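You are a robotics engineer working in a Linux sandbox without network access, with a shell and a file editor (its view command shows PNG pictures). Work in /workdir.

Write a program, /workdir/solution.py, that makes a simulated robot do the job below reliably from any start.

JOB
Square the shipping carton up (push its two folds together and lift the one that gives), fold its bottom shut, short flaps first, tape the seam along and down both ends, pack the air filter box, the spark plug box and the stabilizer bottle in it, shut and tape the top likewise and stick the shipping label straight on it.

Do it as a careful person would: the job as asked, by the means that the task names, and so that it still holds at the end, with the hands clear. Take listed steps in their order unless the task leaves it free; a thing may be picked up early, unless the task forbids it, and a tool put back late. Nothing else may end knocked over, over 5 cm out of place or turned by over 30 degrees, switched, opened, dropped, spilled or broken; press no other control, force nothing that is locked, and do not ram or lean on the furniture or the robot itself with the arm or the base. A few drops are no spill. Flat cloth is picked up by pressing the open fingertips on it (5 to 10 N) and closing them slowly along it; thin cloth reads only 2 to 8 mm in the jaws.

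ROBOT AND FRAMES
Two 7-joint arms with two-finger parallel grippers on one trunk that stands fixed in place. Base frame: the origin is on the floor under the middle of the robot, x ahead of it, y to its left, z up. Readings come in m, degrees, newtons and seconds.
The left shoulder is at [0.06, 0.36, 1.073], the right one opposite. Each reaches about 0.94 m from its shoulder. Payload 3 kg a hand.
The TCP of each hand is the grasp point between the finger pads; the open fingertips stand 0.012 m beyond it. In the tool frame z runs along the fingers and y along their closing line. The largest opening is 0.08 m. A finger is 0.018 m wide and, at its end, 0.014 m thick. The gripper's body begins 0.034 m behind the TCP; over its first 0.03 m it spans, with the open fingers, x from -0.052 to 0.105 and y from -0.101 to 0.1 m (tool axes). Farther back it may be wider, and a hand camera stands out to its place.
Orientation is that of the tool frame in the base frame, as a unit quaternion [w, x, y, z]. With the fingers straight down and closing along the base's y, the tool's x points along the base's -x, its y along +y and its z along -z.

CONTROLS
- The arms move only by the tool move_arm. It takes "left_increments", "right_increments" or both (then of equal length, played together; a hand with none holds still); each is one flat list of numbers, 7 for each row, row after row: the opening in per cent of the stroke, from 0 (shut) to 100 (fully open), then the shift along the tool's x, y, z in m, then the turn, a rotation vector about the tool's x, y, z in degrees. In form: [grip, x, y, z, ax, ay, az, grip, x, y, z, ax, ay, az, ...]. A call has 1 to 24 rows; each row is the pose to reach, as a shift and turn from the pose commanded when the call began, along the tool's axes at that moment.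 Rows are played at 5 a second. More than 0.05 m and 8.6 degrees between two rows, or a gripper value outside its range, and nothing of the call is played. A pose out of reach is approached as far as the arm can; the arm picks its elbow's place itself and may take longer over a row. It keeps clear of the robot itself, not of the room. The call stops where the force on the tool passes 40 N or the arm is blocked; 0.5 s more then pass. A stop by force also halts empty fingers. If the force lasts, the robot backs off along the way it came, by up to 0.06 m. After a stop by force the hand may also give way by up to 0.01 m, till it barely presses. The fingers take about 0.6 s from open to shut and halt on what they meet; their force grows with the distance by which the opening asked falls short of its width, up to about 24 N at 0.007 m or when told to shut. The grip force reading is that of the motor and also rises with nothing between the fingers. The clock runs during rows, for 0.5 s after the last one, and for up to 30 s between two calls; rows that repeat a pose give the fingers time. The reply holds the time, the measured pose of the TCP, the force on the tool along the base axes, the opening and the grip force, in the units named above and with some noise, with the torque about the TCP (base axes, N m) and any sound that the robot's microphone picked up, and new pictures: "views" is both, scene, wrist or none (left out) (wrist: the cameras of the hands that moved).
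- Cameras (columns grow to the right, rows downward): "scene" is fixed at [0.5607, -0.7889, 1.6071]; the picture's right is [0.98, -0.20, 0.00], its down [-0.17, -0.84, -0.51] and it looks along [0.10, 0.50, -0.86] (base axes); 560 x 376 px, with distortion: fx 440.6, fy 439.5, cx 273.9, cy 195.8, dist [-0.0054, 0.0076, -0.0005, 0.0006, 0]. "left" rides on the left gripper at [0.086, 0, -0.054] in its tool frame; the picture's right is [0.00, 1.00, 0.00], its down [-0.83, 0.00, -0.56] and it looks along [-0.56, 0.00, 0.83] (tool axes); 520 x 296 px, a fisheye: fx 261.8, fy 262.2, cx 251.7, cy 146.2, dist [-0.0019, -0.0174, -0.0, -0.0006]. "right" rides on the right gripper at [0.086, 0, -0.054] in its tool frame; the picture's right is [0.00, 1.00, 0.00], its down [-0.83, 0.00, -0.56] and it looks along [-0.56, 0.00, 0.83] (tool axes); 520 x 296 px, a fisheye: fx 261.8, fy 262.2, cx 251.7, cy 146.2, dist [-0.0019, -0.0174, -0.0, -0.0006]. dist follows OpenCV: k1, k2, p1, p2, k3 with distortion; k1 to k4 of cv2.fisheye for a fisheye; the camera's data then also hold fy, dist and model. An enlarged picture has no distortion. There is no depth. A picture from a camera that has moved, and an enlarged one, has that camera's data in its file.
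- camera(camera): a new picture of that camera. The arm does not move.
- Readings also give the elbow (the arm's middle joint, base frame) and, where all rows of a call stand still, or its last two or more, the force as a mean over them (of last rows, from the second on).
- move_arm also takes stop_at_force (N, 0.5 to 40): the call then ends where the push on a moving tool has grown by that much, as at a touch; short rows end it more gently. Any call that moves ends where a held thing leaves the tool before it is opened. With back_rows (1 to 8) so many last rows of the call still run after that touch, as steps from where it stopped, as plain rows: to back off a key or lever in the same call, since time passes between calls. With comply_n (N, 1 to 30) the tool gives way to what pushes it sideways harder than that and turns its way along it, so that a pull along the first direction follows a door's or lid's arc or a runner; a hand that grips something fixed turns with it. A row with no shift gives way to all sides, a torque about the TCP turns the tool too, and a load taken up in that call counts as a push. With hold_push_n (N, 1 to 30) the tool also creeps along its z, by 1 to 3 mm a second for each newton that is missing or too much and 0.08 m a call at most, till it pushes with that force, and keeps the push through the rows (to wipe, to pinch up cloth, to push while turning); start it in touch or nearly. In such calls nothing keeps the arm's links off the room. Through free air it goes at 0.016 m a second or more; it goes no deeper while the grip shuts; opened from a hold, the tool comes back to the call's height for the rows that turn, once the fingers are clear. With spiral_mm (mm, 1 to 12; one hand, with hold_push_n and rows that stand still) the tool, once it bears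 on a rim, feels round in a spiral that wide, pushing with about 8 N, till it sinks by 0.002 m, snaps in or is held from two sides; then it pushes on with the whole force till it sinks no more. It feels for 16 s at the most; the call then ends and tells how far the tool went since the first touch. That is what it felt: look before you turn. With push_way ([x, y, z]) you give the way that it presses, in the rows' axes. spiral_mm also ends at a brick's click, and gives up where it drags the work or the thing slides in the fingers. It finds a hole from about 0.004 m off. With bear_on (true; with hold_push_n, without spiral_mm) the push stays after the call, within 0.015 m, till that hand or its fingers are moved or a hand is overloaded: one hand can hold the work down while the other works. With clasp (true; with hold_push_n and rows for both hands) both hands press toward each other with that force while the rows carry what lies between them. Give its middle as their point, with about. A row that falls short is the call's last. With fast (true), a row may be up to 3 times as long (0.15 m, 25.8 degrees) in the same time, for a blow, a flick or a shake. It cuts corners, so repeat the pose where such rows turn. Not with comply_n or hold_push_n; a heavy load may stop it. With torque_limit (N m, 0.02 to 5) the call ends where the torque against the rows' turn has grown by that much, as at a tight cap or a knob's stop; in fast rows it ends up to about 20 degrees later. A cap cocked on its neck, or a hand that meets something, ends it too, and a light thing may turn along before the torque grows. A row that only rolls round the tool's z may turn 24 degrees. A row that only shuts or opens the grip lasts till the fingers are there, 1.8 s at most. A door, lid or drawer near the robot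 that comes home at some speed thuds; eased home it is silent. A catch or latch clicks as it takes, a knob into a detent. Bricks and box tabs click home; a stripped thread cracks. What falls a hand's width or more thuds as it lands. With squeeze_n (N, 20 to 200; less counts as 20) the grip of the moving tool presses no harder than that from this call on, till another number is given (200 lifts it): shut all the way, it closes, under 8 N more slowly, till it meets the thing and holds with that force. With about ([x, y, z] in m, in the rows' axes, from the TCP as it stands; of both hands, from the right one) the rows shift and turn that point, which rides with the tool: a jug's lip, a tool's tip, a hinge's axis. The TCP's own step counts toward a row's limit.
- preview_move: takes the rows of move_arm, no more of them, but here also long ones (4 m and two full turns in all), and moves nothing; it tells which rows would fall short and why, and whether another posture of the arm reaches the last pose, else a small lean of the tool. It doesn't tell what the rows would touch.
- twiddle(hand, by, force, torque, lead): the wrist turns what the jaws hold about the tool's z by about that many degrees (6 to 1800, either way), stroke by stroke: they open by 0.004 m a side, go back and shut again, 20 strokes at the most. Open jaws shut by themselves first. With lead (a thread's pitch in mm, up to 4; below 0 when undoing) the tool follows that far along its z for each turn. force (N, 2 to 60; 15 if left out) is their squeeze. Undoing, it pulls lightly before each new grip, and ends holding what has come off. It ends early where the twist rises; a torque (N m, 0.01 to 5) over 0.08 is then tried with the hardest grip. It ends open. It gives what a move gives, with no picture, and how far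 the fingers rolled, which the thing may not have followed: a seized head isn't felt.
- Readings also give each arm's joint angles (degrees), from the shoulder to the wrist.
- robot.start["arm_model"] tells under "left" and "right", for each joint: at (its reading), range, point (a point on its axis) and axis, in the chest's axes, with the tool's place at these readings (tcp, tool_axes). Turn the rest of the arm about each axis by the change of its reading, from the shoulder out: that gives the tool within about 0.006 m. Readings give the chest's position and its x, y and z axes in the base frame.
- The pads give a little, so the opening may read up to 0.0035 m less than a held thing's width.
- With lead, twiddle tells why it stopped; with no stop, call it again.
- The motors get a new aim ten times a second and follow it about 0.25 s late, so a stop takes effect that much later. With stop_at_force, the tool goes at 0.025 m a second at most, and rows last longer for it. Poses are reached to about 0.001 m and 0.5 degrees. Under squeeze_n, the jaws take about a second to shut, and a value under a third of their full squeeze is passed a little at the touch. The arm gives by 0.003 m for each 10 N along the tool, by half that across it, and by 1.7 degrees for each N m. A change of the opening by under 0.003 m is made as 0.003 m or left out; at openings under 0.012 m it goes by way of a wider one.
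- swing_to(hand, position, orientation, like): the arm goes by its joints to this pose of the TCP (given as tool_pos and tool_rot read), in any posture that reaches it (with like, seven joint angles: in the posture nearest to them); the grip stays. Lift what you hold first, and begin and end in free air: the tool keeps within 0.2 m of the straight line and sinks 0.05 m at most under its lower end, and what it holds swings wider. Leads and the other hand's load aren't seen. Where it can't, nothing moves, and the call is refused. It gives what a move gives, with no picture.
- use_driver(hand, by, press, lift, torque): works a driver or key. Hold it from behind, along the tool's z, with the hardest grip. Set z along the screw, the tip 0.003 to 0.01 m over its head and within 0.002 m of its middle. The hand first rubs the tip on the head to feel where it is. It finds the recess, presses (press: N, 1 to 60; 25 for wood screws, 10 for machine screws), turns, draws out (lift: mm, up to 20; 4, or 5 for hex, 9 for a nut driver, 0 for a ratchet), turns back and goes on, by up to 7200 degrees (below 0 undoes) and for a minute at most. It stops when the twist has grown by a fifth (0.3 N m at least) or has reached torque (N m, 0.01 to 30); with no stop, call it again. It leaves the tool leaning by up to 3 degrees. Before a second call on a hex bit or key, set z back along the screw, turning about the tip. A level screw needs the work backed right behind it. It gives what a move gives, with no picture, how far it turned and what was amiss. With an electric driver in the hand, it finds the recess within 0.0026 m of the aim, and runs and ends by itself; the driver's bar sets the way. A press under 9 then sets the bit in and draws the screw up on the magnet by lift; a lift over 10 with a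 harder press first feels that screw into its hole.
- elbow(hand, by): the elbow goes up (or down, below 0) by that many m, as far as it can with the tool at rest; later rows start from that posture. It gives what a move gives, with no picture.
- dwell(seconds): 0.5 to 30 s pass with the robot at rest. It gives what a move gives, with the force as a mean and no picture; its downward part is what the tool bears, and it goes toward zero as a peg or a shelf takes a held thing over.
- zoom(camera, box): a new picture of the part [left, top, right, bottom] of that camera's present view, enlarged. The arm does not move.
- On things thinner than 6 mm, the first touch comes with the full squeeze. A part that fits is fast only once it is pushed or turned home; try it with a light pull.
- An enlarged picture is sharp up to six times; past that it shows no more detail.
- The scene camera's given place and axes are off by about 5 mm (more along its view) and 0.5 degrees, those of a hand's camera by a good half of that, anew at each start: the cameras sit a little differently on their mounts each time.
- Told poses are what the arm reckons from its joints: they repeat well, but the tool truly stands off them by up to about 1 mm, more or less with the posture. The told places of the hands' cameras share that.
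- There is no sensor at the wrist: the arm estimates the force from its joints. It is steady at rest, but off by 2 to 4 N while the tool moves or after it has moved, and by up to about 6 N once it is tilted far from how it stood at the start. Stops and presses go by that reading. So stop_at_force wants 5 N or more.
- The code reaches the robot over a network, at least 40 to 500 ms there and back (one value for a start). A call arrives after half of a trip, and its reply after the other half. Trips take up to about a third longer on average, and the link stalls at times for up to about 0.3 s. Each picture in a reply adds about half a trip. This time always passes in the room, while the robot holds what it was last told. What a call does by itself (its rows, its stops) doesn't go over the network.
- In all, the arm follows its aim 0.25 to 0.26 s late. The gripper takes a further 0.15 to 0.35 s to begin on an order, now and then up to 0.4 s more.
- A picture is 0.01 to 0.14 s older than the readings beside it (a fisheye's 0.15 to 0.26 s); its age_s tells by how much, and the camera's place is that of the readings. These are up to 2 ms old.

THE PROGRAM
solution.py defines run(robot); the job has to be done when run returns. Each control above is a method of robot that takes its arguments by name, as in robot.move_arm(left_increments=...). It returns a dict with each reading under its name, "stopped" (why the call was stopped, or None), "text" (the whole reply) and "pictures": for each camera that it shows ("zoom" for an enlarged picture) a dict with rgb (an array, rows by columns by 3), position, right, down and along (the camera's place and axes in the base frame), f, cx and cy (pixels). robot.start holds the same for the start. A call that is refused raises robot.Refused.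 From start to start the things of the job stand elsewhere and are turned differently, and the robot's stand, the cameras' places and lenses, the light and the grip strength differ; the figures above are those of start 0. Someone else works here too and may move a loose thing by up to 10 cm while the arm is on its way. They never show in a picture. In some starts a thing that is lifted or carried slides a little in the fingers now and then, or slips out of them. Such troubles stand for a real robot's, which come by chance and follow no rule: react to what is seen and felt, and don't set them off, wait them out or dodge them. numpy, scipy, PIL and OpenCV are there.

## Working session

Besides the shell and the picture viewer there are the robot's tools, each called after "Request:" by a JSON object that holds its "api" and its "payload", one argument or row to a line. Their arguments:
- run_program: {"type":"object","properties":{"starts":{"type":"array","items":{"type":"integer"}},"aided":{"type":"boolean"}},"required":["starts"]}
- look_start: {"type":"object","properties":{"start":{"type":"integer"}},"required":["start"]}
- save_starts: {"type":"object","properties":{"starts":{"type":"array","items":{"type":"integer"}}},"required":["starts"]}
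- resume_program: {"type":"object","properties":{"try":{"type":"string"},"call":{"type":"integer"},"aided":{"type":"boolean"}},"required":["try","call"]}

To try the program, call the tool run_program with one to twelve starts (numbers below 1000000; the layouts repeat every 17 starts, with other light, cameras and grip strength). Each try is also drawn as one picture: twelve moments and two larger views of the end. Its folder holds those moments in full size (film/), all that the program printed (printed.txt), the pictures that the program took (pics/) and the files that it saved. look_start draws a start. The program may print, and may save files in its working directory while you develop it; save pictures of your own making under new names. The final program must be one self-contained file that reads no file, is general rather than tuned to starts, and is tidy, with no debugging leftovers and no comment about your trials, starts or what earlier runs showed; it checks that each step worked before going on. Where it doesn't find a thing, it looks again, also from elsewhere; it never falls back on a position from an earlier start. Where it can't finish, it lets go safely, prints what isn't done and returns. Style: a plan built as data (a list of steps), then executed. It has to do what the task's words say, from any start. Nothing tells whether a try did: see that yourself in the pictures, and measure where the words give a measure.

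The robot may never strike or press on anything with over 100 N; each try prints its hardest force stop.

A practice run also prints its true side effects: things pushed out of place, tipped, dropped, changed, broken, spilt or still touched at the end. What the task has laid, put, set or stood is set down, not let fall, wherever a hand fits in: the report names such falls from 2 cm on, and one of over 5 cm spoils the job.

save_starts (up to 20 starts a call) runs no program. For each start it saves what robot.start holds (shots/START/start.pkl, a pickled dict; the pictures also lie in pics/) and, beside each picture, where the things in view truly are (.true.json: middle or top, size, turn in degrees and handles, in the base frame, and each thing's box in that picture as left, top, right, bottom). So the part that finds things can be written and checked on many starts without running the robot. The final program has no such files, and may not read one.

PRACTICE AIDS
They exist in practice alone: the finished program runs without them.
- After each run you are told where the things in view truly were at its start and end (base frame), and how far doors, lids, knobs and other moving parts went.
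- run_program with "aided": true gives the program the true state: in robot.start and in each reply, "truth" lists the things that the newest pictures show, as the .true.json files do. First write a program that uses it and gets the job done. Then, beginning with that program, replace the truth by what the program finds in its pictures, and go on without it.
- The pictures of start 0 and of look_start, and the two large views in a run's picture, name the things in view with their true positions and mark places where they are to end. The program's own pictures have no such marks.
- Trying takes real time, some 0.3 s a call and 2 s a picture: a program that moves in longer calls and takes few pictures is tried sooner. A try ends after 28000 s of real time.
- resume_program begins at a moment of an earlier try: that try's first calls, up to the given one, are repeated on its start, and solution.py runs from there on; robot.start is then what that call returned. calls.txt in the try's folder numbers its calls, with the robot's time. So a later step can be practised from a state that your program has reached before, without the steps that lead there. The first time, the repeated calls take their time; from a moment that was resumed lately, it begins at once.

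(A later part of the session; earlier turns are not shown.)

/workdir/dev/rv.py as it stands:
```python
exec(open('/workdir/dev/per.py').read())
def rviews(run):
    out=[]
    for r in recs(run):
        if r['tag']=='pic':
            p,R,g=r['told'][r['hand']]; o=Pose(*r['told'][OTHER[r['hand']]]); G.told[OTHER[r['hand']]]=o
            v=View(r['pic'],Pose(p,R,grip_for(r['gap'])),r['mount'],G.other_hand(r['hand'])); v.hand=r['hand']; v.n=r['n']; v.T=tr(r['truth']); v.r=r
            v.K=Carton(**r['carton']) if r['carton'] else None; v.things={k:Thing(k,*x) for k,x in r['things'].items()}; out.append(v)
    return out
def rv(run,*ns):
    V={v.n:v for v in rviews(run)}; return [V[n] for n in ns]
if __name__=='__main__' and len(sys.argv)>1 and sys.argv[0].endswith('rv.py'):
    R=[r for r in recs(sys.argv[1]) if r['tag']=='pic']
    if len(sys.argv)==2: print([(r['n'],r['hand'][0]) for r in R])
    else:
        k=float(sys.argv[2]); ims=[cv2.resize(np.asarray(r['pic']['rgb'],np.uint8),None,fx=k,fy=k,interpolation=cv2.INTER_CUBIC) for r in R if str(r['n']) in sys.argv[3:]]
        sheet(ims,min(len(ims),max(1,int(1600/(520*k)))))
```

```bash
cd /workdir && python3 dev/rv.py 094_start45 2>&1 | tr ')' '\n' | tail -42 | tr '\n' ' ' | cut -c1-700; tail -30 runs/094_start45/printed.txt | cut -c1-250 | tail -8; cat src/h_moves.py | sed -n 215,329p
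```

```text
, (269, 'l' , (280, 'l' , (283, 'l' , (293, 'l' , (295, 'l' , (297, 'l' , (299, 'l' , (309, 'l' , (315, 'r' , (336, 'l' , (338, 'l' , (342, 'l' , (343, 'r' , (346, 'l' , (347, 'r' , (350, 'l' , (351, 'r' , (354, 'l' , (355, 'r' , (358, 'l' , (359, 'r' , (362, 'l' , (363, 'r' , (366, 'l' , (367, 'r' , (370, 'l' , (371, 'r' , (374, 'l' , (375, 'r' , (378, 'l' , (379, 'r' , (382, 'l' , (383, 'r' , (386, 'l' , (387, 'r' , (390, 'l' , (391, 'r' , (394, 'l' , (395, 'r' , (398, 'l' , (399, 'r' ] 
Trouble with 'lay the flat carton straight': could not lay the flat carton straight
Trouble with 'pack the air filter box': something is in the way
Trouble with 'pack the air filter box': the carton is not clearly seen
Trouble with 'pack the air filter box': the carton is not clearly seen
Trouble with 'pack the air filter box': the carton is not clearly seen
Trouble with 'pack the air filter box': the carton is not clearly seen
Not done: pack the air filter box; pack the spark plug box; pack the stabilizer bottle; raise the long top flaps; turn the carton to fold the short top flaps; fold the short top flaps in; turn the carton to fold the long top flaps; fold the long top 
        c, s = cos_sin(angle)
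        height = HALF[2] + ((HALF[1] - half) * c + CARD) / s - press
        R = aim(-blend(Z, -carton.a, 35), -carton.a)
        return edge_at(carton.c - 0.07 * carton.a + height * Z, R, grip_for(2 * half))

    return [Stroke([pose(30, 0.04, -0.02)]),
            Stroke([pose(*stage) for stage in ((30, 0.04), (40, 0.04), (50, 0.036), (60, 0.03), (75, 0.022),
                                               (90, 0.018), (90, 0.018, 0.008))], step=0.006)]


def holding_down(carton, press):
    """Both left fingertips on the +n long flap beside the tape's lane, the hand leaning away from it."""
    point = carton.c - 0.02 * carton.a + 0.055 * carton.n + (OUTER[2] - press) * Z
    return edge_at(point, aim(-blend(Z, carton.n, 45), carton.n), 100)


# The hand leans so far that the handle all but touches its camera: so the heavy gun cannot droop in the jaws.
GUN_GRASP = Pose(np.array([-0.041, -0.0155, 0.004]), aim(-blend(Z, -X, 17), -X), 0)


def by_the_tail(gun, lean, side):
    """The hand over the end of the gun's handle and leaning away from the roller; side 1 turns its camera toward that."""
    ahead = unit(at_height(gun.R[:, 0], 0))
    return Pose(gun.p + gun.R @ [-0.135, -0.0155, 0] + 0.004 * Z, aim(-blend(Z, -ahead, lean), side * ahead), 70)


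TAIL_GRASPS = (-1, 20), (-1, 0), (-1, -15), (1, 20), (1, 0), (1, 40)
HANGING_GUN = np.array([depth * blend(Z, X, angle) + aside * Y
                        for depth in (0.17, 0.28) for angle in (-30, 0, 30) for aside in (-0.05, 0.05)])


def laying_gun(gun, side):
    """The hand sets the hanging gun on its roller and lets it down flat."""
    ahead = gun.R[:, 0]
    return [gripping(shifted(by_the_tail(gun, 20 + angle / 3, side), 0.29 * (ahead + blend(-ahead, Z, angle))), 0)
            for angle in (85, 70, 55, 40, 25, 12, 3)]


def toppling(gun, way, lean, camera):
    """The shut fingers push over the gun that stands on edge."""
    top = gun.body().c + 0.046 * Z
    return [Pose(top + on * way + up * Z, aim(-blend(Z, camera, lean), camera), 0)
            for on, up in ((-0.055, 0.05), (-0.055, 0), (0.035, 0), (0.035, 0.05))]


def drawing(thing, shift, lean, camera):
    """Both fingertips come down on a thing and draw it over the table."""
    top = at_height(thing.body().c, skin(thing.body())[:, 2].max() + FINGERTIP[2] - 0.0045 + abs(lean) * 0.00013)
    return [Pose(top + on * shift + up * Z, aim(-blend(Z, camera, lean), camera), 20)
            for on, up in ((0, 0.04), (0, 0), (1, 0), (1, 0.04))]


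def rolling(carton, along, height, tilt):
    """The gun's frame with it upright in the lane, its roller so far toward -a and over the top."""
    G = frame(blend(-Z, -carton.a, tilt), blend(carton.a, -Z, tilt))
    return Pose(carton.c - along * carton.a + (OUTER[2] + 0.002 + height) * Z - G @ ROLLER, G)


def pressing(carton, along, tilt, force):
    """As rolling, with the roller on the top, allowing for how the arm gives."""
    stiff, soft = blend(-Z, -carton.a, tilt + 11.5), blend(carton.a, -Z, tilt + 11.5)
    return shifted(rolling(carton, along, 0.01, tilt), -force * (0.00036 * stiff[2] * stiff + 0.0018 * soft[2] * soft))


def taping(carton, _):
    """In outline, where the hands go while they tape."""
    lane = [(-0.14, 0.03, -10), (-0.14, -0.042, -10), (-0.114, 0.005, -10), (0.1, 0.005, -15), (0.13, 0.005, -45),
            (0.125, -0.046, -60), (0.125, -0.046, -38), (0.15, 0.04, -45)]
    return straddling(carton) + [Stroke([holding_down(carton, 0)], [compose(rolling(carton, *at), GUN_GRASP) for at in lane])]


# Where the hand lets each good go: along and across the carton, how much higher than it took the good
# from the table, and its roll and lean in degrees.
Slot = namedtuple("Slot", "along across up roll lean")
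PACKING_LEAN = 16
SLOTS = {AIR_FILTER: Slot(-0.036, -0.002, 0.021, -22, 16), SPARK_PLUG: Slot(0.041, -0.004, 0.0245, 23, 17),
         BOTTLE: Slot(0.006, -0.004, 0.0045, 0, PACKING_LEAN)}


def lowering(carton, slot, taken_at):
    """The right hand in the open carton, its camera over the -n wall."""
    p = at_height(carton.c, taken_at + slot.up) + slot.along * carton.a + slot.across * carton.n
    return Pose(p, rot(-carton.n, slot.roll) @ aim(-blend(Z, carton.n, slot.lean), -carton.n), 60)


def packing(carton, _):
    """In outline, where the right hand goes while it packs."""
    return [Stroke(right=[lowering(carton, slot, TABLE + 2 * KINDS[name].stances[0][1]) for name, slot in SLOTS.items()])]


HANGING_LABEL = np.array([[-0.04, 0, 0.11], [0.04, 0, 0.11]])  # its far corners, seen from the hand


def peeling(feeder):
    """The left hand comes to the label's free end, rises with it as the jaws shut, and draws it off the feeder."""
    ahead = feeder.M[:, 0]
    return [Pose(feeder.c - back * ahead + up * Z, aim(blend(ahead, -Z, 32), -feeder.M[:, 1]), grip)
            for back, up, grip in ((0.099, 0.008, 40), (0.047, 0.008, 40), (0.047, 0.0175, 0), (0.074, 0.059, 0), (0.149, 0.109, 0))]


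def label_place(carton):
    return carton.c + OUTER[2] * Z + 0.036 * carton.n


def laying(carton):
    """The left hand lets the hanging label's far edge down on the top, and then the rest of it."""
    far = label_place(carton) + 0.054 * carton.a
    return [Pose(far - back * carton.a + height * Z, aim(blend(carton.a, -Z, pitch), -carton.n), 0)
            for back, height, pitch in ((0.077, 0.1, 32), (0.077, 0.07, 32), (0.088, 0.052, 34),
                                        (0.096, 0.036, 40), (0.097, 0.026, 46), (0.097, 0.022, 46))]


def labelling(carton, _):
    """In outline, where the left hand goes while it lays the label."""
    return [Stroke(laying(carton))]
```

View /workdir/runs/094_start45/film.png

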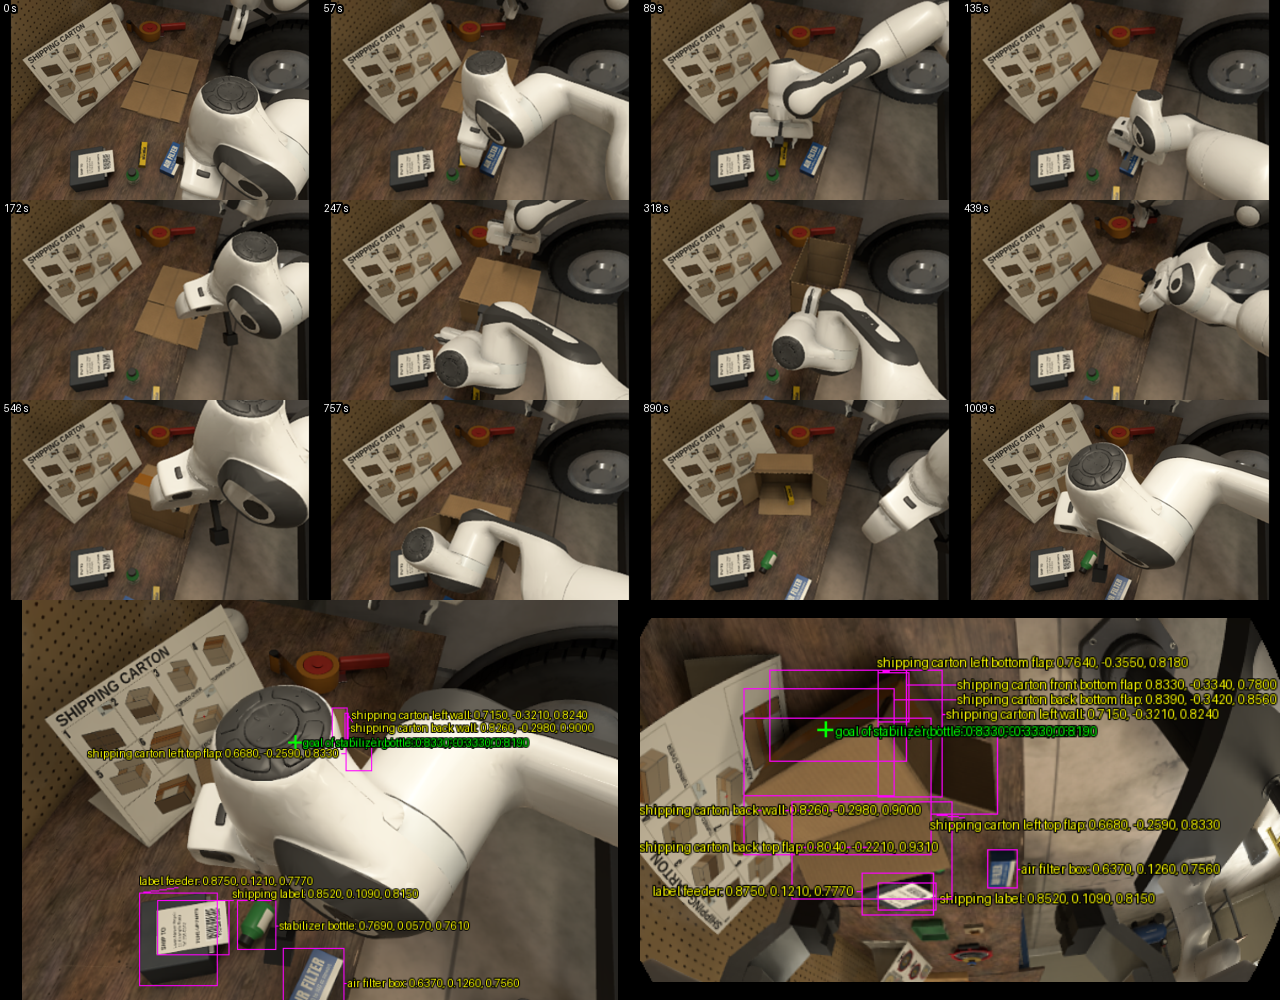

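```bash
cd /workdir && python3 dev/rv.py 094_start45 1 280 297 309 315 336 338 342 343 269; awk '$1>=265 && $1<=316' runs/094_start45/trace.txt | cut -c1-215 | sed -E 's/  +/ /g' | grep -v came | head -50
```

```text
265 700.8 move | l [0.5832 0.0555 1.0912] F[2 1 0] g79.9/0 q[ -7 5 37 114 4 52 -33] | r [ 0.5837 -0.3776 1.0919] F[ 0 -1 -1] g79.9/0 q[-57 -11 49 125 23 60 -79]
268 719.1 move | l [0.631 0.1756 0.839 ] F[2 2 1] g38.1/0 q[-13 31 29 122 0 23 -64] | r [ 0.5836 -0.3778 1.0919] F[-1 0 -2] g79.9/0 q[-57 -11 49 125 23 60 -79]
270 721.0 move | l [0.6307 0.1748 0.794 ] F[2 1 1] g38.1/0 q[-11 37 26 121 -2 19 -64] | r [ 0.5835 -0.3777 1.092 ] F[ 0 1 -2] g79.9/0 q[-57 -11 49 125 23 60 -79]
271 722.9 move | l [0.6304 0.1752 0.769 ] F[2 1 2] g38.1/0 q[-10 40 25 120 -4 16 -63] | r [ 0.5837 -0.3778 1.0919] F[ 0 1 -1] g79.9/0 q[-57 -11 49 125 23 60 -79]
272 725.6 move | l [0.6303 0.1752 0.7691] F[2 1 2] g25.2/16 q[-10 40 25 120 -4 16 -63] | r [ 0.5837 -0.3777 1.0919] F[ 0 1 -1] g79.9/0 q[-57 -11 49 125 23 60 -79]
273 727.5 move | l [0.6298 0.175 0.8293] F[1 1 0] g25.2/16 q[-13 32 29 122 -1 22 -64] | r [ 0.5836 -0.3777 1.0919] F[ 0 1 -1] g79.9/0 q[-57 -11 49 125 23 60 -79]
274 731.8 move | l [0.6799 0.0254 0.7987] F[2 1 1] g25.2/16 q[ 4 48 25 97 -11 28 -46] | r [ 0.5835 -0.3778 1.0921] F[-1 0 -2] g79.9/0 q[-57 -11 49 125 23 60 -79]
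275 732.9 move | l [0.681 0.0233 0.7988] F[0 2 2] g25.2/16 q[ 5 49 24 97 -11 29 -46] | r [ 0.5836 -0.3777 1.092 ] F[-1 0 -2] g79.9/0 q[-57 -11 49 125 23 60 -79]
276 733.8 move | l [0.6822 0.0237 0.7887] F[0 2 7] g25.2/16 q[ 5 50 24 96 -11 28 -47] | r [ 0.5834 -0.3777 1.0921] F[-1 1 -2] g79.9/0 q[-57 -11 49 125 23 60 -79]
277 735.4 move | l [0.6831 0.0237 0.7794] F[1 0 4] g25.2/16 q[ 5 51 24 96 -11 27 -48] | r [ 0.5836 -0.3776 1.0921] F[-1 0 -1] g79.9/0 q[-57 -11 49 125 23 60 -79]
278 737.6 move | l [0.6829 0.0237 0.7784] F[ 2 2 -1] g38.1/0 q[ 5 52 24 96 -11 26 -48] | r [ 0.5836 -0.3777 1.092 ] F[-1 0 -1] g79.9/0 q[-57 -11 49 125 23 60 -79]
279 739.5 move | l [0.6823 0.0235 0.8482] F[0 1 1] g38.1/0 q[ 2 44 27 98 -9 32 -47] | r [ 0.5835 -0.3777 1.0921] F[-1 0 0] g79.9/0 q[-57 -11 49 125 23 60 -79]
281 745.2 move | l [0.7096 0.0669 0.8846] F[0 0 1] g49.2/0 q[12 39 12 93 11 43 26] | r [ 0.5836 -0.3778 1.092 ] F[ 0 0 -2] g79.9/0 q[-57 -11 49 125 23 60 -79]
282 748.4 move | l [0.7303 0.0997 0.8882] F[-1 0 1] g49.2/0 q[19 41 -1 86 20 52 86] | r [ 0.5836 -0.3777 1.092 ] F[ 0 0 -2] g79.9/0 q[-57 -11 49 125 23 60 -79]
284 750.3 move | l [0.728 0.0997 0.8433] F[0 1 0] g49.2/0 q[19 45 0 87 21 48 84] | r [ 0.5835 -0.3777 1.0921] F[ 0 0 -1] g79.9/0 q[-57 -11 49 125 23 60 -79]
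285 752.3 move | l [0.728 0.1 0.8181] F[1 1 4] g49.2/0 q[19 48 0 86 22 46 83] | r [ 0.5836 -0.3778 1.092 ] F[ 0 0 -1] g79.9/0 q[-57 -11 49 125 23 60 -79]
286 755.2 move | l [0.7289 0.1001 0.8181] F[1 1 2] g25.5/16 q[19 48 0 86 22 47 83] | r [ 0.5836 -0.3777 1.092 ] F[ 0 0 -1] g79.9/0 q[-57 -11 49 125 23 60 -79]
287 757.2 move | l [0.7286 0.1002 0.8781] F[ 2 1 -1] g25.5/16 q[19 42 -1 87 21 52 85] | r [ 0.5836 -0.3777 1.092 ] F[ 0 0 -1] g79.9/0 q[-57 -11 49 125 23 60 -79]
288 759.9 move | l [ 0.7613 -0.0003 0.849 ] F[0 2 2] g25.5/16 q[24 59 0 61 18 57 95] | r [ 0.5836 -0.3779 1.0921] F[-1 0 -2] g79.9/0 q[-57 -11 49 125 23 60 -79]
289 760.8 move | l [ 0.7616 -0.0002 0.8368] F[0 2 0] g25.5/16 q[24 60 0 61 19 56 94] | r [ 0.5835 -0.3778 1.0921] F[-1 0 -1] g79.9/0 q[-57 -11 49 125 23 60 -79]
290 762.4 move | l [0.7622 0.0001 0.8299] F[2 2 1] g25.5/16 q[24 61 0 60 19 56 94] | r [ 0.5836 -0.3778 1.0921] F[-2 0 -2] g79.9/0 q[-57 -11 49 125 23 60 -79]
291 764.8 move | l [0.7615 0. 0.8299] F[2 4 2] g49.6/0 q[24 61 0 60 19 56 94] | r [ 0.5836 -0.3778 1.0921] F[-2 0 -2] g79.9/0 q[-57 -11 49 125 23 60 -79]
292 766.7 move | l [ 0.7611 -0.0001 0.8998] F[1 0 1] g49.6/0 q[24 55 -1 61 18 62 96] | r [ 0.5836 -0.3778 1.0921] F[-2 0 -2] g79.9/0 q[-57 -11 49 125 23 60 -79]
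294 772.4 move | l [0.6816 0.1011 1.029 ] F[2 0 0] g79.5/0 q[ 10 24 15 94 -6 62 -26] | r [ 0.5837 -0.3777 1.0921] F[-2 1 -2] g79.9/0 q[-57 -11 49 125 23 60 -79]
296 776.0 move | l [0.6328 0.0034 1.0283] F[1 2 0] g79.5/0 q[24 24 10 93 -6 62 34] | r [ 0.5836 -0.3779 1.0921] F[-2 0 -2] g79.9/0 q[-57 -11 49 125 23 60 -79]
298 781.3 move | l [0.7117 0.2242 0.8443] F[0 1 2] g79.5/0 q[ 5 39 11 97 -30 51 -63] | r [ 0.5836 -0.3779 1.0921] F[-2 1 -1] g79.9/0 q[-56 -11 49 125 23 60 -79]
300 783.2 move | l [0.712 0.2247 0.7999] F[0 0 2] g79.5/0 q[ 6 44 10 96 -32 48 -61] | r [ 0.5836 -0.3779 1.0921] F[-1 0 -1] g79.9/0 q[-56 -11 49 125 23 60 -79]
301 785.1 move | l [0.712 0.2246 0.7748] F[0 0 2] g79.5/0 q[ 6 47 9 95 -33 46 -60] | r [ 0.5836 -0.3778 1.0921] F[-1 0 -1] g79.9/0 q[-56 -11 49 125 23 60 -79]
302 788.2 move | l [0.712 0.2246 0.7749] F[1 0 2] g52.5/16 q[ 6 47 9 95 -33 46 -60] | r [ 0.5836 -0.3778 1.0921] F[-1 0 -1] g79.9/0 q[-56 -11 49 125 23 60 -79]
303 790.2 move | l [0.7122 0.2241 0.8349] F[ 1 0 -2] g52.5/15 q[ 5 40 11 96 -30 50 -62] | r [ 0.5837 -0.3779 1.092 ] F[ 0 1 -1] g79.9/0 q[-56 -11 49 125 23 60 -79]
304 793.1 move | l [0.6358 0.1239 0.805 ] F[1 1 1] g52.5/16 q[ 14 38 13 104 -32 48 -49] | r [ 0.5837 -0.3778 1.092 ] F[0 0 0] g79.9/0 q[-56 -11 49 125 23 60 -79]
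305 794.0 move | l [0.6355 0.1248 0.7928] F[1 1 1] g52.5/16 q[ 14 40 12 104 -33 46 -49] | r [ 0.5835 -0.3779 1.0921] F[-1 0 0] g79.9/0 q[-56 -11 49 125 23 60 -79]
306 795.8 move | l [0.6359 0.1247 0.7748] F[1 1 1] g52.5/16 q[ 14 42 12 103 -34 45 -48] | r [ 0.5836 -0.3779 1.0921] F[0 0 0] g79.9/0 q[-56 -11 49 125 23 60 -79]
307 798.1 move | l [0.6359 0.1248 0.7748] F[0 1 1] g77.7/0 q[ 14 42 12 103 -34 45 -48] | r [ 0.5836 -0.3778 1.0921] F[0 0 0] g79.9/0 q[-56 -11 49 125 23 60 -79]
308 800.0 move | l [0.6359 0.1238 0.8452] F[ 0 -1 1] g77.7/0 q[ 13 34 14 105 -30 51 -51] | r [ 0.5836 -0.3777 1.0921] F[0 0 0] g79.9/0 q[-56 -11 49 125 23 60 -79]
310 805.4 move | l [0.418 0.4178 1.0816] F[0 0 0] g77.7/0 q[ -9 -34 0 150 0 64 -9] | r [ 0.5836 -0.3779 1.092 ] F[ 0 1 -2] g79.9/0 q[-56 -11 49 125 23 60 -79]
311 806.6 move | l [0.4201 0.4205 1.0799] F[0 1 1] g77.7/0 q[ -9 -33 -1 150 0 64 -9] | r [ 0.5836 -0.3778 1.0921] F[ 0 1 -2] g79.9/0 q[-56 -11 49 125 23 60 -79]
312 810.5 move | l [0.42 0.4206 1.0799] F[1 2 2] g77.7/0 q[ -9 -33 -1 150 0 64 -9] | r [ 0.6136 -0.0803 0.9809] F[-1 1 -1] g79.9/0 q[-23 22 50 117 -8 41 63]
313 814.0 move | l [0.4201 0.4203 1.0799] F[0 1 0] g77.7/0 q[ -9 -33 -1 150 0 64 -9] | r [0.6343 0.1244 0.8447] F[-2 2 -2] g79.9/0 q[ 48 48 -12 85 31 40 116]
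314 815.1 move | l [0.4201 0.4204 1.0799] F[0 1 0] g77.7/0 q[ -9 -33 -1 150 0 64 -9] | r [0.6375 0.1247 0.8438] F[-2 -1 -3] g79.9/0 q[ 48 48 -12 84 31 41 116]
316 817.0 move | l [0.42 0.4204 1.08 ] F[0 1 0] g77.7/0 q[ -9 -33 -1 150 0 64 -9] | r [0.6371 0.1266 0.7995] F[ 0 0 -1] g79.9/0 q[ 47 53 -10 82 32 38 114]
```

View /workdir/v/a.png

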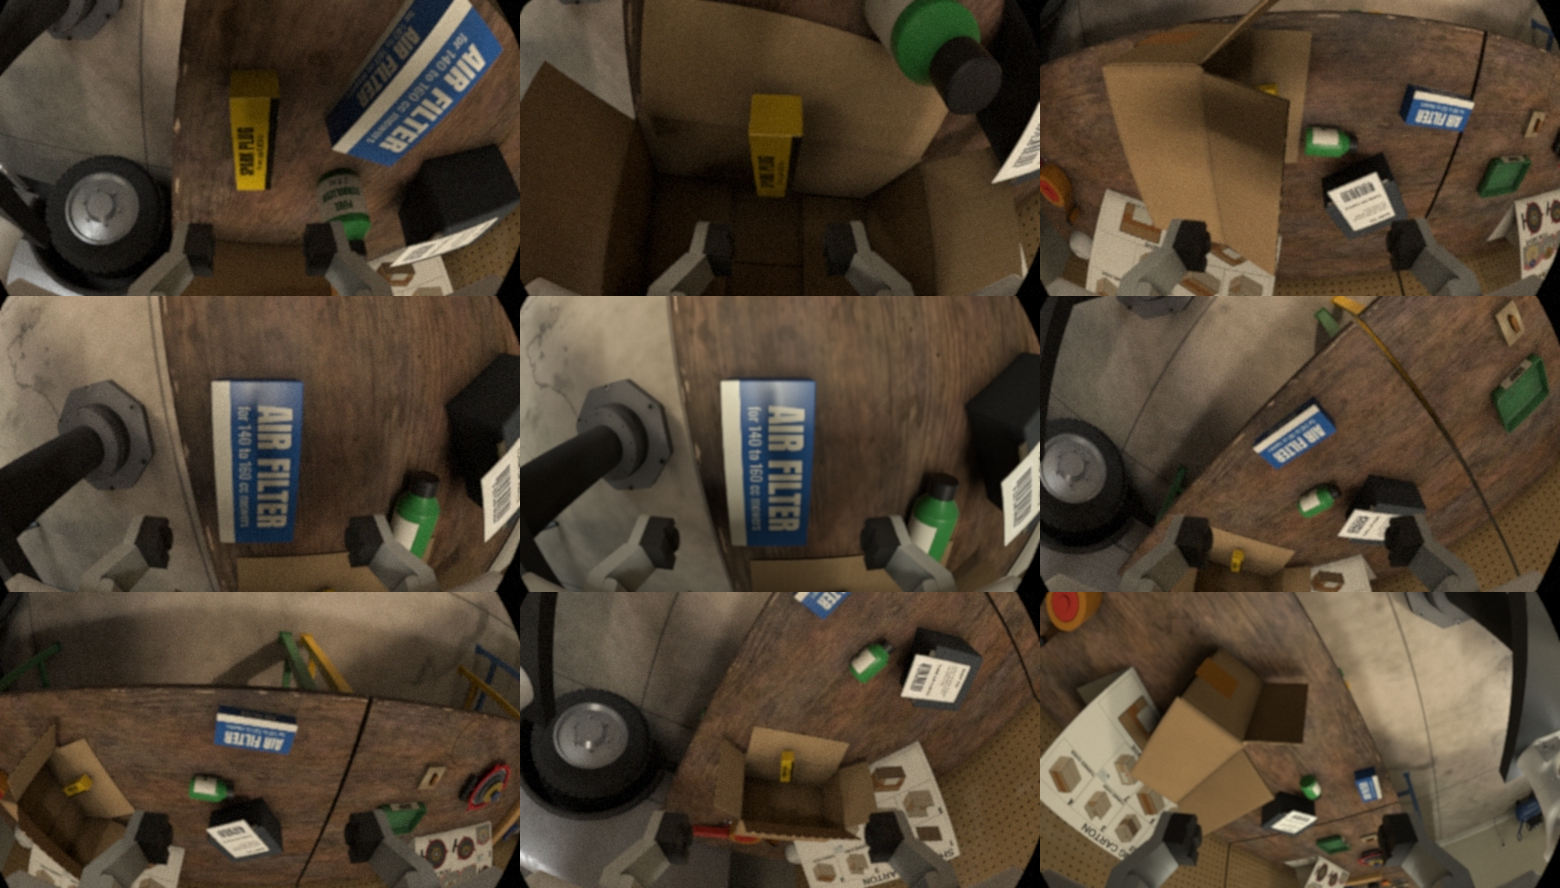

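```bash
cd /workdir && sed -n 95,384p src/c_arm.py
```

```text
        ys = np.linspace(y0, y1, int((y1 - y0) / pitch) + 2)
        points += [(x, y, z) for x in xs for y in ys
                   if k in (0, layers - 1) or x in (x0, x1) or y in (y0, y1)]
    return np.array(points)


NOTHING = np.zeros((0, 3))
CAMERA = np.array([0.086, 0, -0.054])
FINGERTIP = np.array([0.009, 0, 0.0123])
FINGER = np.vstack([
    slab((-.009, .009, 0, .014, .0123), (-.009, .009, 0, .014, -.006), 0.01),
    slab((-.009, .009, .008, .014, -.006), (-.0105, .0105, .012, .026, -.024), 0.01),
    slab((-.0105, .0105, .012, .026, -.03), (-.0105, .0105, .012, .026, -.034), 0.02)])
HOUSING = np.vstack([
    slab((-.016, .016, -.096, .096, -.034), (-.021, .021, -.102, .102, -.05), 0.017),
    slab((-.021, .021, -.102, .102, -.062), (-.027, .027, -.1, .1, -.12), 0.02),
    slab((-.052, -.028, -.022, .022, -.042), (-.052, -.028, -.022, .022, -.085), 0.02),
    slab((-.013, .013, -.013, .013, .013), (-.013, .013, -.013, .013, -.013), 0.015)
    @ rot(Y, -34).T + [.093, 0, -.065],
    np.linspace([.03, 0, -.092], [.08, 0, -.07], 5),
    [0.047 * heading(a) - h * Z for a in range(0, 360, 30) for h in (.125, .145, .17)]])


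def half_gap(grip):
    return grip * 0.0004


def grip_for(gap):
    return float(np.clip(gap / 0.0008, 0, 100))


def fingers(grip):
    finger = FINGER + half_gap(grip) * Y
    return np.vstack([finger, finger * [1, -1, 1]])


def placed(points, pose):
    return points @ pose.R.T + pose.p


def hand_shape(grip):
    return np.vstack([HOUSING, fingers(grip)])


def clearance(points, boxes):
    """The least distance of the points from the boxes."""
    points = np.reshape(points, (-1, 3))
    return min([distance_to(box, points).min(initial=1.0) for box in boxes], default=1.0)


def between(a, b, step, turn):
    """How many rows it takes from one pose to the next."""
    rows = max(np.linalg.norm(b.p - a.p) / step, angle_between(a.R, b.R) / turn)
    return max(1, int(np.ceil(rows - 1e-3)))


def interpolate(a, b, rows):
    turn = to_vector(a.R.T @ b.R)
    return [Pose(a.p + (b.p - a.p) * f, a.R @ from_vector(turn * f), b.grip)
            for f in np.arange(1, rows + 1) / rows]


def densify(path, step=0.04, turn=10):
    dense = list(path[:1])
    for a, b in zip(path, path[1:]):
        dense += interpolate(a, b, between(a, b, step, turn))
    return dense


def tilt_and_twist(R):
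    """A tool frame as a tilt out of the plumb (a rotation vector) and a twist about it."""
    axis = np.cross(-Z, R[:, 2])
    tilt = axis / (np.linalg.norm(axis) + 1e-12) * np.arccos(np.clip(-R[2, 2], -1, 1))
    return tilt, bearing(from_vector(-tilt) @ R[:, 0])


def glide(a, b, long_way):
    """Poses from a to b with the fingers kept downward, twisting the short or the long way."""
    (tilt0, twist0), (tilt1, twist1) = tilt_and_twist(a.R), tilt_and_twist(b.R)
    twist = wrap(twist1 - twist0)
    if long_way:
        twist -= 360 * np.sign(twist)
    turn = np.hypot(twist, np.degrees(np.linalg.norm(tilt1 - tilt0)))
    rows = int(max(np.linalg.norm(b.p - a.p) / 0.04, turn / 7.5)) + 1
    return [Pose(a.p + (b.p - a.p) * f,
                 from_vector(tilt0 + (tilt1 - tilt0) * f) @ aim(-Z, heading(twist0 + twist * f)), b.grip)
            for f in np.arange(1, rows + 1) / rows]


class Rig:
    """The robot, moved by poses in the base frame."""

    def __init__(self, robot):
        self.robot = robot
        self.reading = dict(robot.start)
        self.arms = {hand: Arm(robot.start, hand) for hand in HANDS}
        self.told = {hand: self.pose(hand)._replace(grip=grip_for(self.gap(hand))) for hand in HANDS}
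        self.load = dict.fromkeys(HANDS, NOTHING)
        self.heard = ""

    def call(self, control, **arguments):
        try:
            reply = getattr(self.robot, control)(**arguments)
        except self.robot.Refused as refusal:
            raise Trouble(f"{control} was refused: {refusal}") from None
        self.reading.update(reply)
        self.heard += "".join(line for line in reply["text"].splitlines() if line.startswith("heard"))
        return reply

    def listen(self):
        """What was heard since the last time of asking."""
        heard, self.heard = self.heard, ""
        return heard

    def pose(self, hand):
        w, x, y, z = self.reading[hand + "_tool_rot"]
        return Pose(np.array(self.reading[hand + "_tool_pos"]), Rotation.from_quat([x, y, z, w]).as_matrix())

    def force(self, hand):
        return np.array(self.reading[hand + "_ft_force"])

    def gap(self, hand):
        return self.reading[hand + "_finger_gap"]

    def joints(self, hand):
        return np.array(self.reading[hand + "_joint angles"], float)

    def miss(self, hand):
        """How far the tool stands from where it was told to, in m and in degrees."""
        told, pose = self.told[hand], self.pose(hand)
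        return np.linalg.norm(pose.p - told.p), angle_between(pose.R, told.R)

    def settle(self, hand):
        self.told[hand] = self.pose(hand)._replace(grip=self.told[hand].grip)

    def dwell(self, seconds):
        self.call("dwell", seconds=seconds)

    def play(self, rows, **options):
        """Play rows of poses; True where a touch that was asked for ended them."""
        count = len(next(iter(rows.values())))
        size = -(-count // -(-count // 24))
        for first in range(0, count, size):
            arguments = {}
            for hand, poses in rows.items():
                p, R, _ = self.told[hand]
                arguments[hand + "_increments"] = [
                    float(v) for row in poses[first:first + size]
                    for v in (row.grip, *R.T @ (row.p - p), *np.degrees(to_vector(R.T @ row.R)))]
            stopped = self.call("move_arm", views="none", **arguments, **options)["stopped"]
            short = []
            for hand, poses in rows.items():
                self.told[hand] = poses[first:first + size][-1]
                distance, angle = self.miss(hand)
                if stopped or distance > 0.03 or angle > 8:
                    self.settle(hand)
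                    short.append(hand)
                if stopped and f"{hand} hand): the held thing left" in stopped:
                    self.load[hand] = NOTHING
            if stopped and "stop_at_force" in options:
                return True
            require(not short, f"the {' and '.join(short)} arm stopped short ({stopped or 'out of reach'})")
        return False

    def move(self, left=None, right=None, step=0.018, turn=8, hold=1, **options):
        """Move one hand or both in step through waypoints, at so many m and degrees a row."""
        paths = {hand: [path] if isinstance(path, Pose) else list(path)
                 for hand, path in zip(HANDS, (left, right)) if path is not None}
        rows = {hand: [self.told[hand]] for hand in paths}
        for i in range(max(map(len, paths.values()))):
            goals = {hand: path[min(i, len(path) - 1)] for hand, path in paths.items()}
            count = max(between(rows[hand][-1], goal, step, turn) for hand, goal in goals.items())
            for hand, goal in goals.items():
                last = rows[hand][-1]
                rows[hand] += interpolate(last, goal if goal.grip is not None else gripping(goal, last.grip), count)
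        return self.play({hand: r[1:] + r[-1:] * hold for hand, r in rows.items()}, **options)

    def set_grip(self, hand, grip, **options):
        self.move(**{hand: gripping(self.told[hand], grip)}, hold=5, **options)

    def outline(self, hand, pose):
        return placed(np.vstack([hand_shape(pose.grip), self.load[hand]]), pose)

    def other_hand(self, hand):
        """Boxes round the other hand and its wrist."""
        p, R, _ = self.told[OTHER[hand]]
        return [Box(p - 0.06 * R[:, 2], R, np.array([0.05, 0.12, 0.09])),
                Box(p - 0.07 * R[:, 2] + 0.06 * R[:, 0], R, np.array([0.07, 0.035, 0.05])),
                Box(p - 0.22 * R[:, 2], R, np.array([0.08, 0.08, 0.08]))]

    def ease(self, hand, poses, q, boxes):
        """Degrees of room that the arm keeps along poses; negative if it cannot follow them."""
        arm = self.arms[hand]
        postures = arm.follow(poses, q)
        if postures is None:
            return -1
        links = np.vstack([arm.links(q) for q in postures[::2]])
        if min(clearance(links, boxes), links[:, 2].min() - TABLE) < 0.055:
            return -1
        return min(arm.room(q) for q in postures[len(postures) // 8:])

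    def best_ease(self, hand, path, boxes=()):
        """The room that the arm keeps along a path if it starts in its best posture for it."""
        return max((self.ease(hand, densify(path, 0.06, 20), q, boxes) for q in self.arms[hand].postures(path[0])),
                   default=-1)

    def routes(self, hand, goal, boxes):
        """Free ways to a goal, up, across and down: the lowest for either sense of twist."""
        here = self.told[hand]
        boxes = boxes + self.other_hand(hand)
        ends = min(clearance(self.outline(hand, gripping(pose, goal.grip)), boxes) for pose in (here, goal))
        floor = TABLE + (0.085 if np.linalg.norm((goal.p - here.p)[:2]) > 0.05 else 0.01)
        for long_way in (False, True):
            for z in np.arange(min(here.p[2], goal.p[2]), 1.22, 0.03):
                a, b = (Pose(at_height(pose.p, max(z, pose.p[2])), pose.R, goal.grip) for pose in (here, goal))
                across = glide(a, b, long_way)
                points = np.vstack([self.outline(hand, pose) for pose in [a] + across])
                if clearance(points, boxes) > min(0.025, ends - 0.002) and points[:, 2].min() > floor:
                    yield [gripping(a, here.grip)] + across + [goal]
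                    break

    def travel(self, hand, goal, boxes, then=()):
        """Go to a goal clear of the boxes, in a posture in which the arm can go on through `then`."""
        goal = goal if goal.grip is not None else gripping(goal, self.told[hand].grip)
        after = densify([goal, *then])
        outline = self.outline(hand, goal)
        require(min(clearance(outline, boxes), outline[:, 2].min() - TABLE) > 0,
                f"there is no room for the {hand} hand at {np.round(goal.p, 2)}")
        routes = list(self.routes(hand, goal, boxes))
        best, room = None, 0
        for route in routes:
            ease = self.ease(hand, densify([self.told[hand]] + route) + after, self.joints(hand), boxes)
            if ease > room + 4 * (best is not None):
                best, room = route, ease
            if room > 12:
                break
        if room < (1 if len(self.load[hand]) else 6):  # a swing may turn a load in the jaws
            best = self.swing(hand, goal, after, boxes, room) or best
        require(best, f"the {hand} arm finds no way to {np.round(goal.p, 2)}")
        near = shifted(goal, min(0.14, best[-2].p[2] - goal.p[2]) * Z)
        self.move(**{hand: best[:-1] + densify([near, goal], 0.02)}, step=0.045, turn=8.4)
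        distance, angle = self.miss(hand)
        if distance > 0.002 or angle > 0.8:
            self.settle(hand)
            self.move(**{hand: goal})
            require(self.miss(hand)[0] < 0.005, f"the {hand} arm does not reach {np.round(goal.p, 2)}")

    def swing(self, hand, goal, after, boxes, to_beat):
        """Change to a better posture high over the table, if need be with the fingers plumb; gives the way on from there."""
        here, arm = self.told[hand], self.arms[hand]

        def raised(pose, z, inward=0.0, plumb=False):
            p = pose.p + inward * unit(at_height(arm.shoulder - pose.p, 0))
            R = aim(-Z, heading(tilt_and_twist(pose.R)[1])) if plumb else pose.R
            return Pose(at_height(p, max(z, p[2])), R, pose.grip)

        for plumb in False, True:
            rest = [raised(goal, 1.1, 0.08, plumb), raised(goal, 1.0), goal]
            options = sorted((self.ease(hand, densify(rest) + after, q, boxes), q.tolist()) for q in arm.postures(rest[0]))
            postures = [q for room, q in options[::-1] if room > to_beat + 2]
            if not postures and not plumb:
                return None
            self.move(**{hand: [raised(here, 1.0), raised(here, 1.1, 0.05, plumb)]}, step=0.04)
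            if any(self.swing_to(hand, rest[0], q) for q in postures):
                return rest
        raise Trouble(f"the {hand} arm cannot change its posture")

    def swing_to(self, hand, pose, posture):
        """Whether the arm could go to a pose by its joints."""
        x, y, z, w = map(float, Rotation.from_matrix(pose.R).as_quat())
        with contextlib.suppress(Trouble):
            self.call("swing_to", hand=hand, position=pose.p.tolist(), orientation=[w, x, y, z], like=list(map(float, posture)))
            self.settle(hand)
            return True
        return False

    def unwind(self, hand):
        """Free an arm that has run into a joint's limit: raise it from the shoulder, and let it take its plain posture."""
        arm, here = self.arms[hand], self.told[hand]
        if arm.room(self.joints(hand)) < 2:
            reach = here.p - arm.shoulder
            turn = rot(unit(np.cross(reach, Z)), np.degrees(max(1.1 - here.p[2], 0) / np.linalg.norm(reach)))
            self.move(**{hand: Pose(arm.shoulder + turn @ reach, turn @ here.R)})
            plain = Pose(at_height(arm.shoulder + 0.5 * unit(at_height(reach, 0)), 1.12), DOWN)
            self.swing_to(hand, plain, arm.plain_posture(plain))

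    def straighten(self, hand):
        """With the hand high over the table, bring an elbow that has wandered aside back up."""
        if abs(self.joints(hand)[2]) > 50:
            self.swing_to(hand, self.told[hand], self.arms[hand].plain_posture(self.told[hand]))
```

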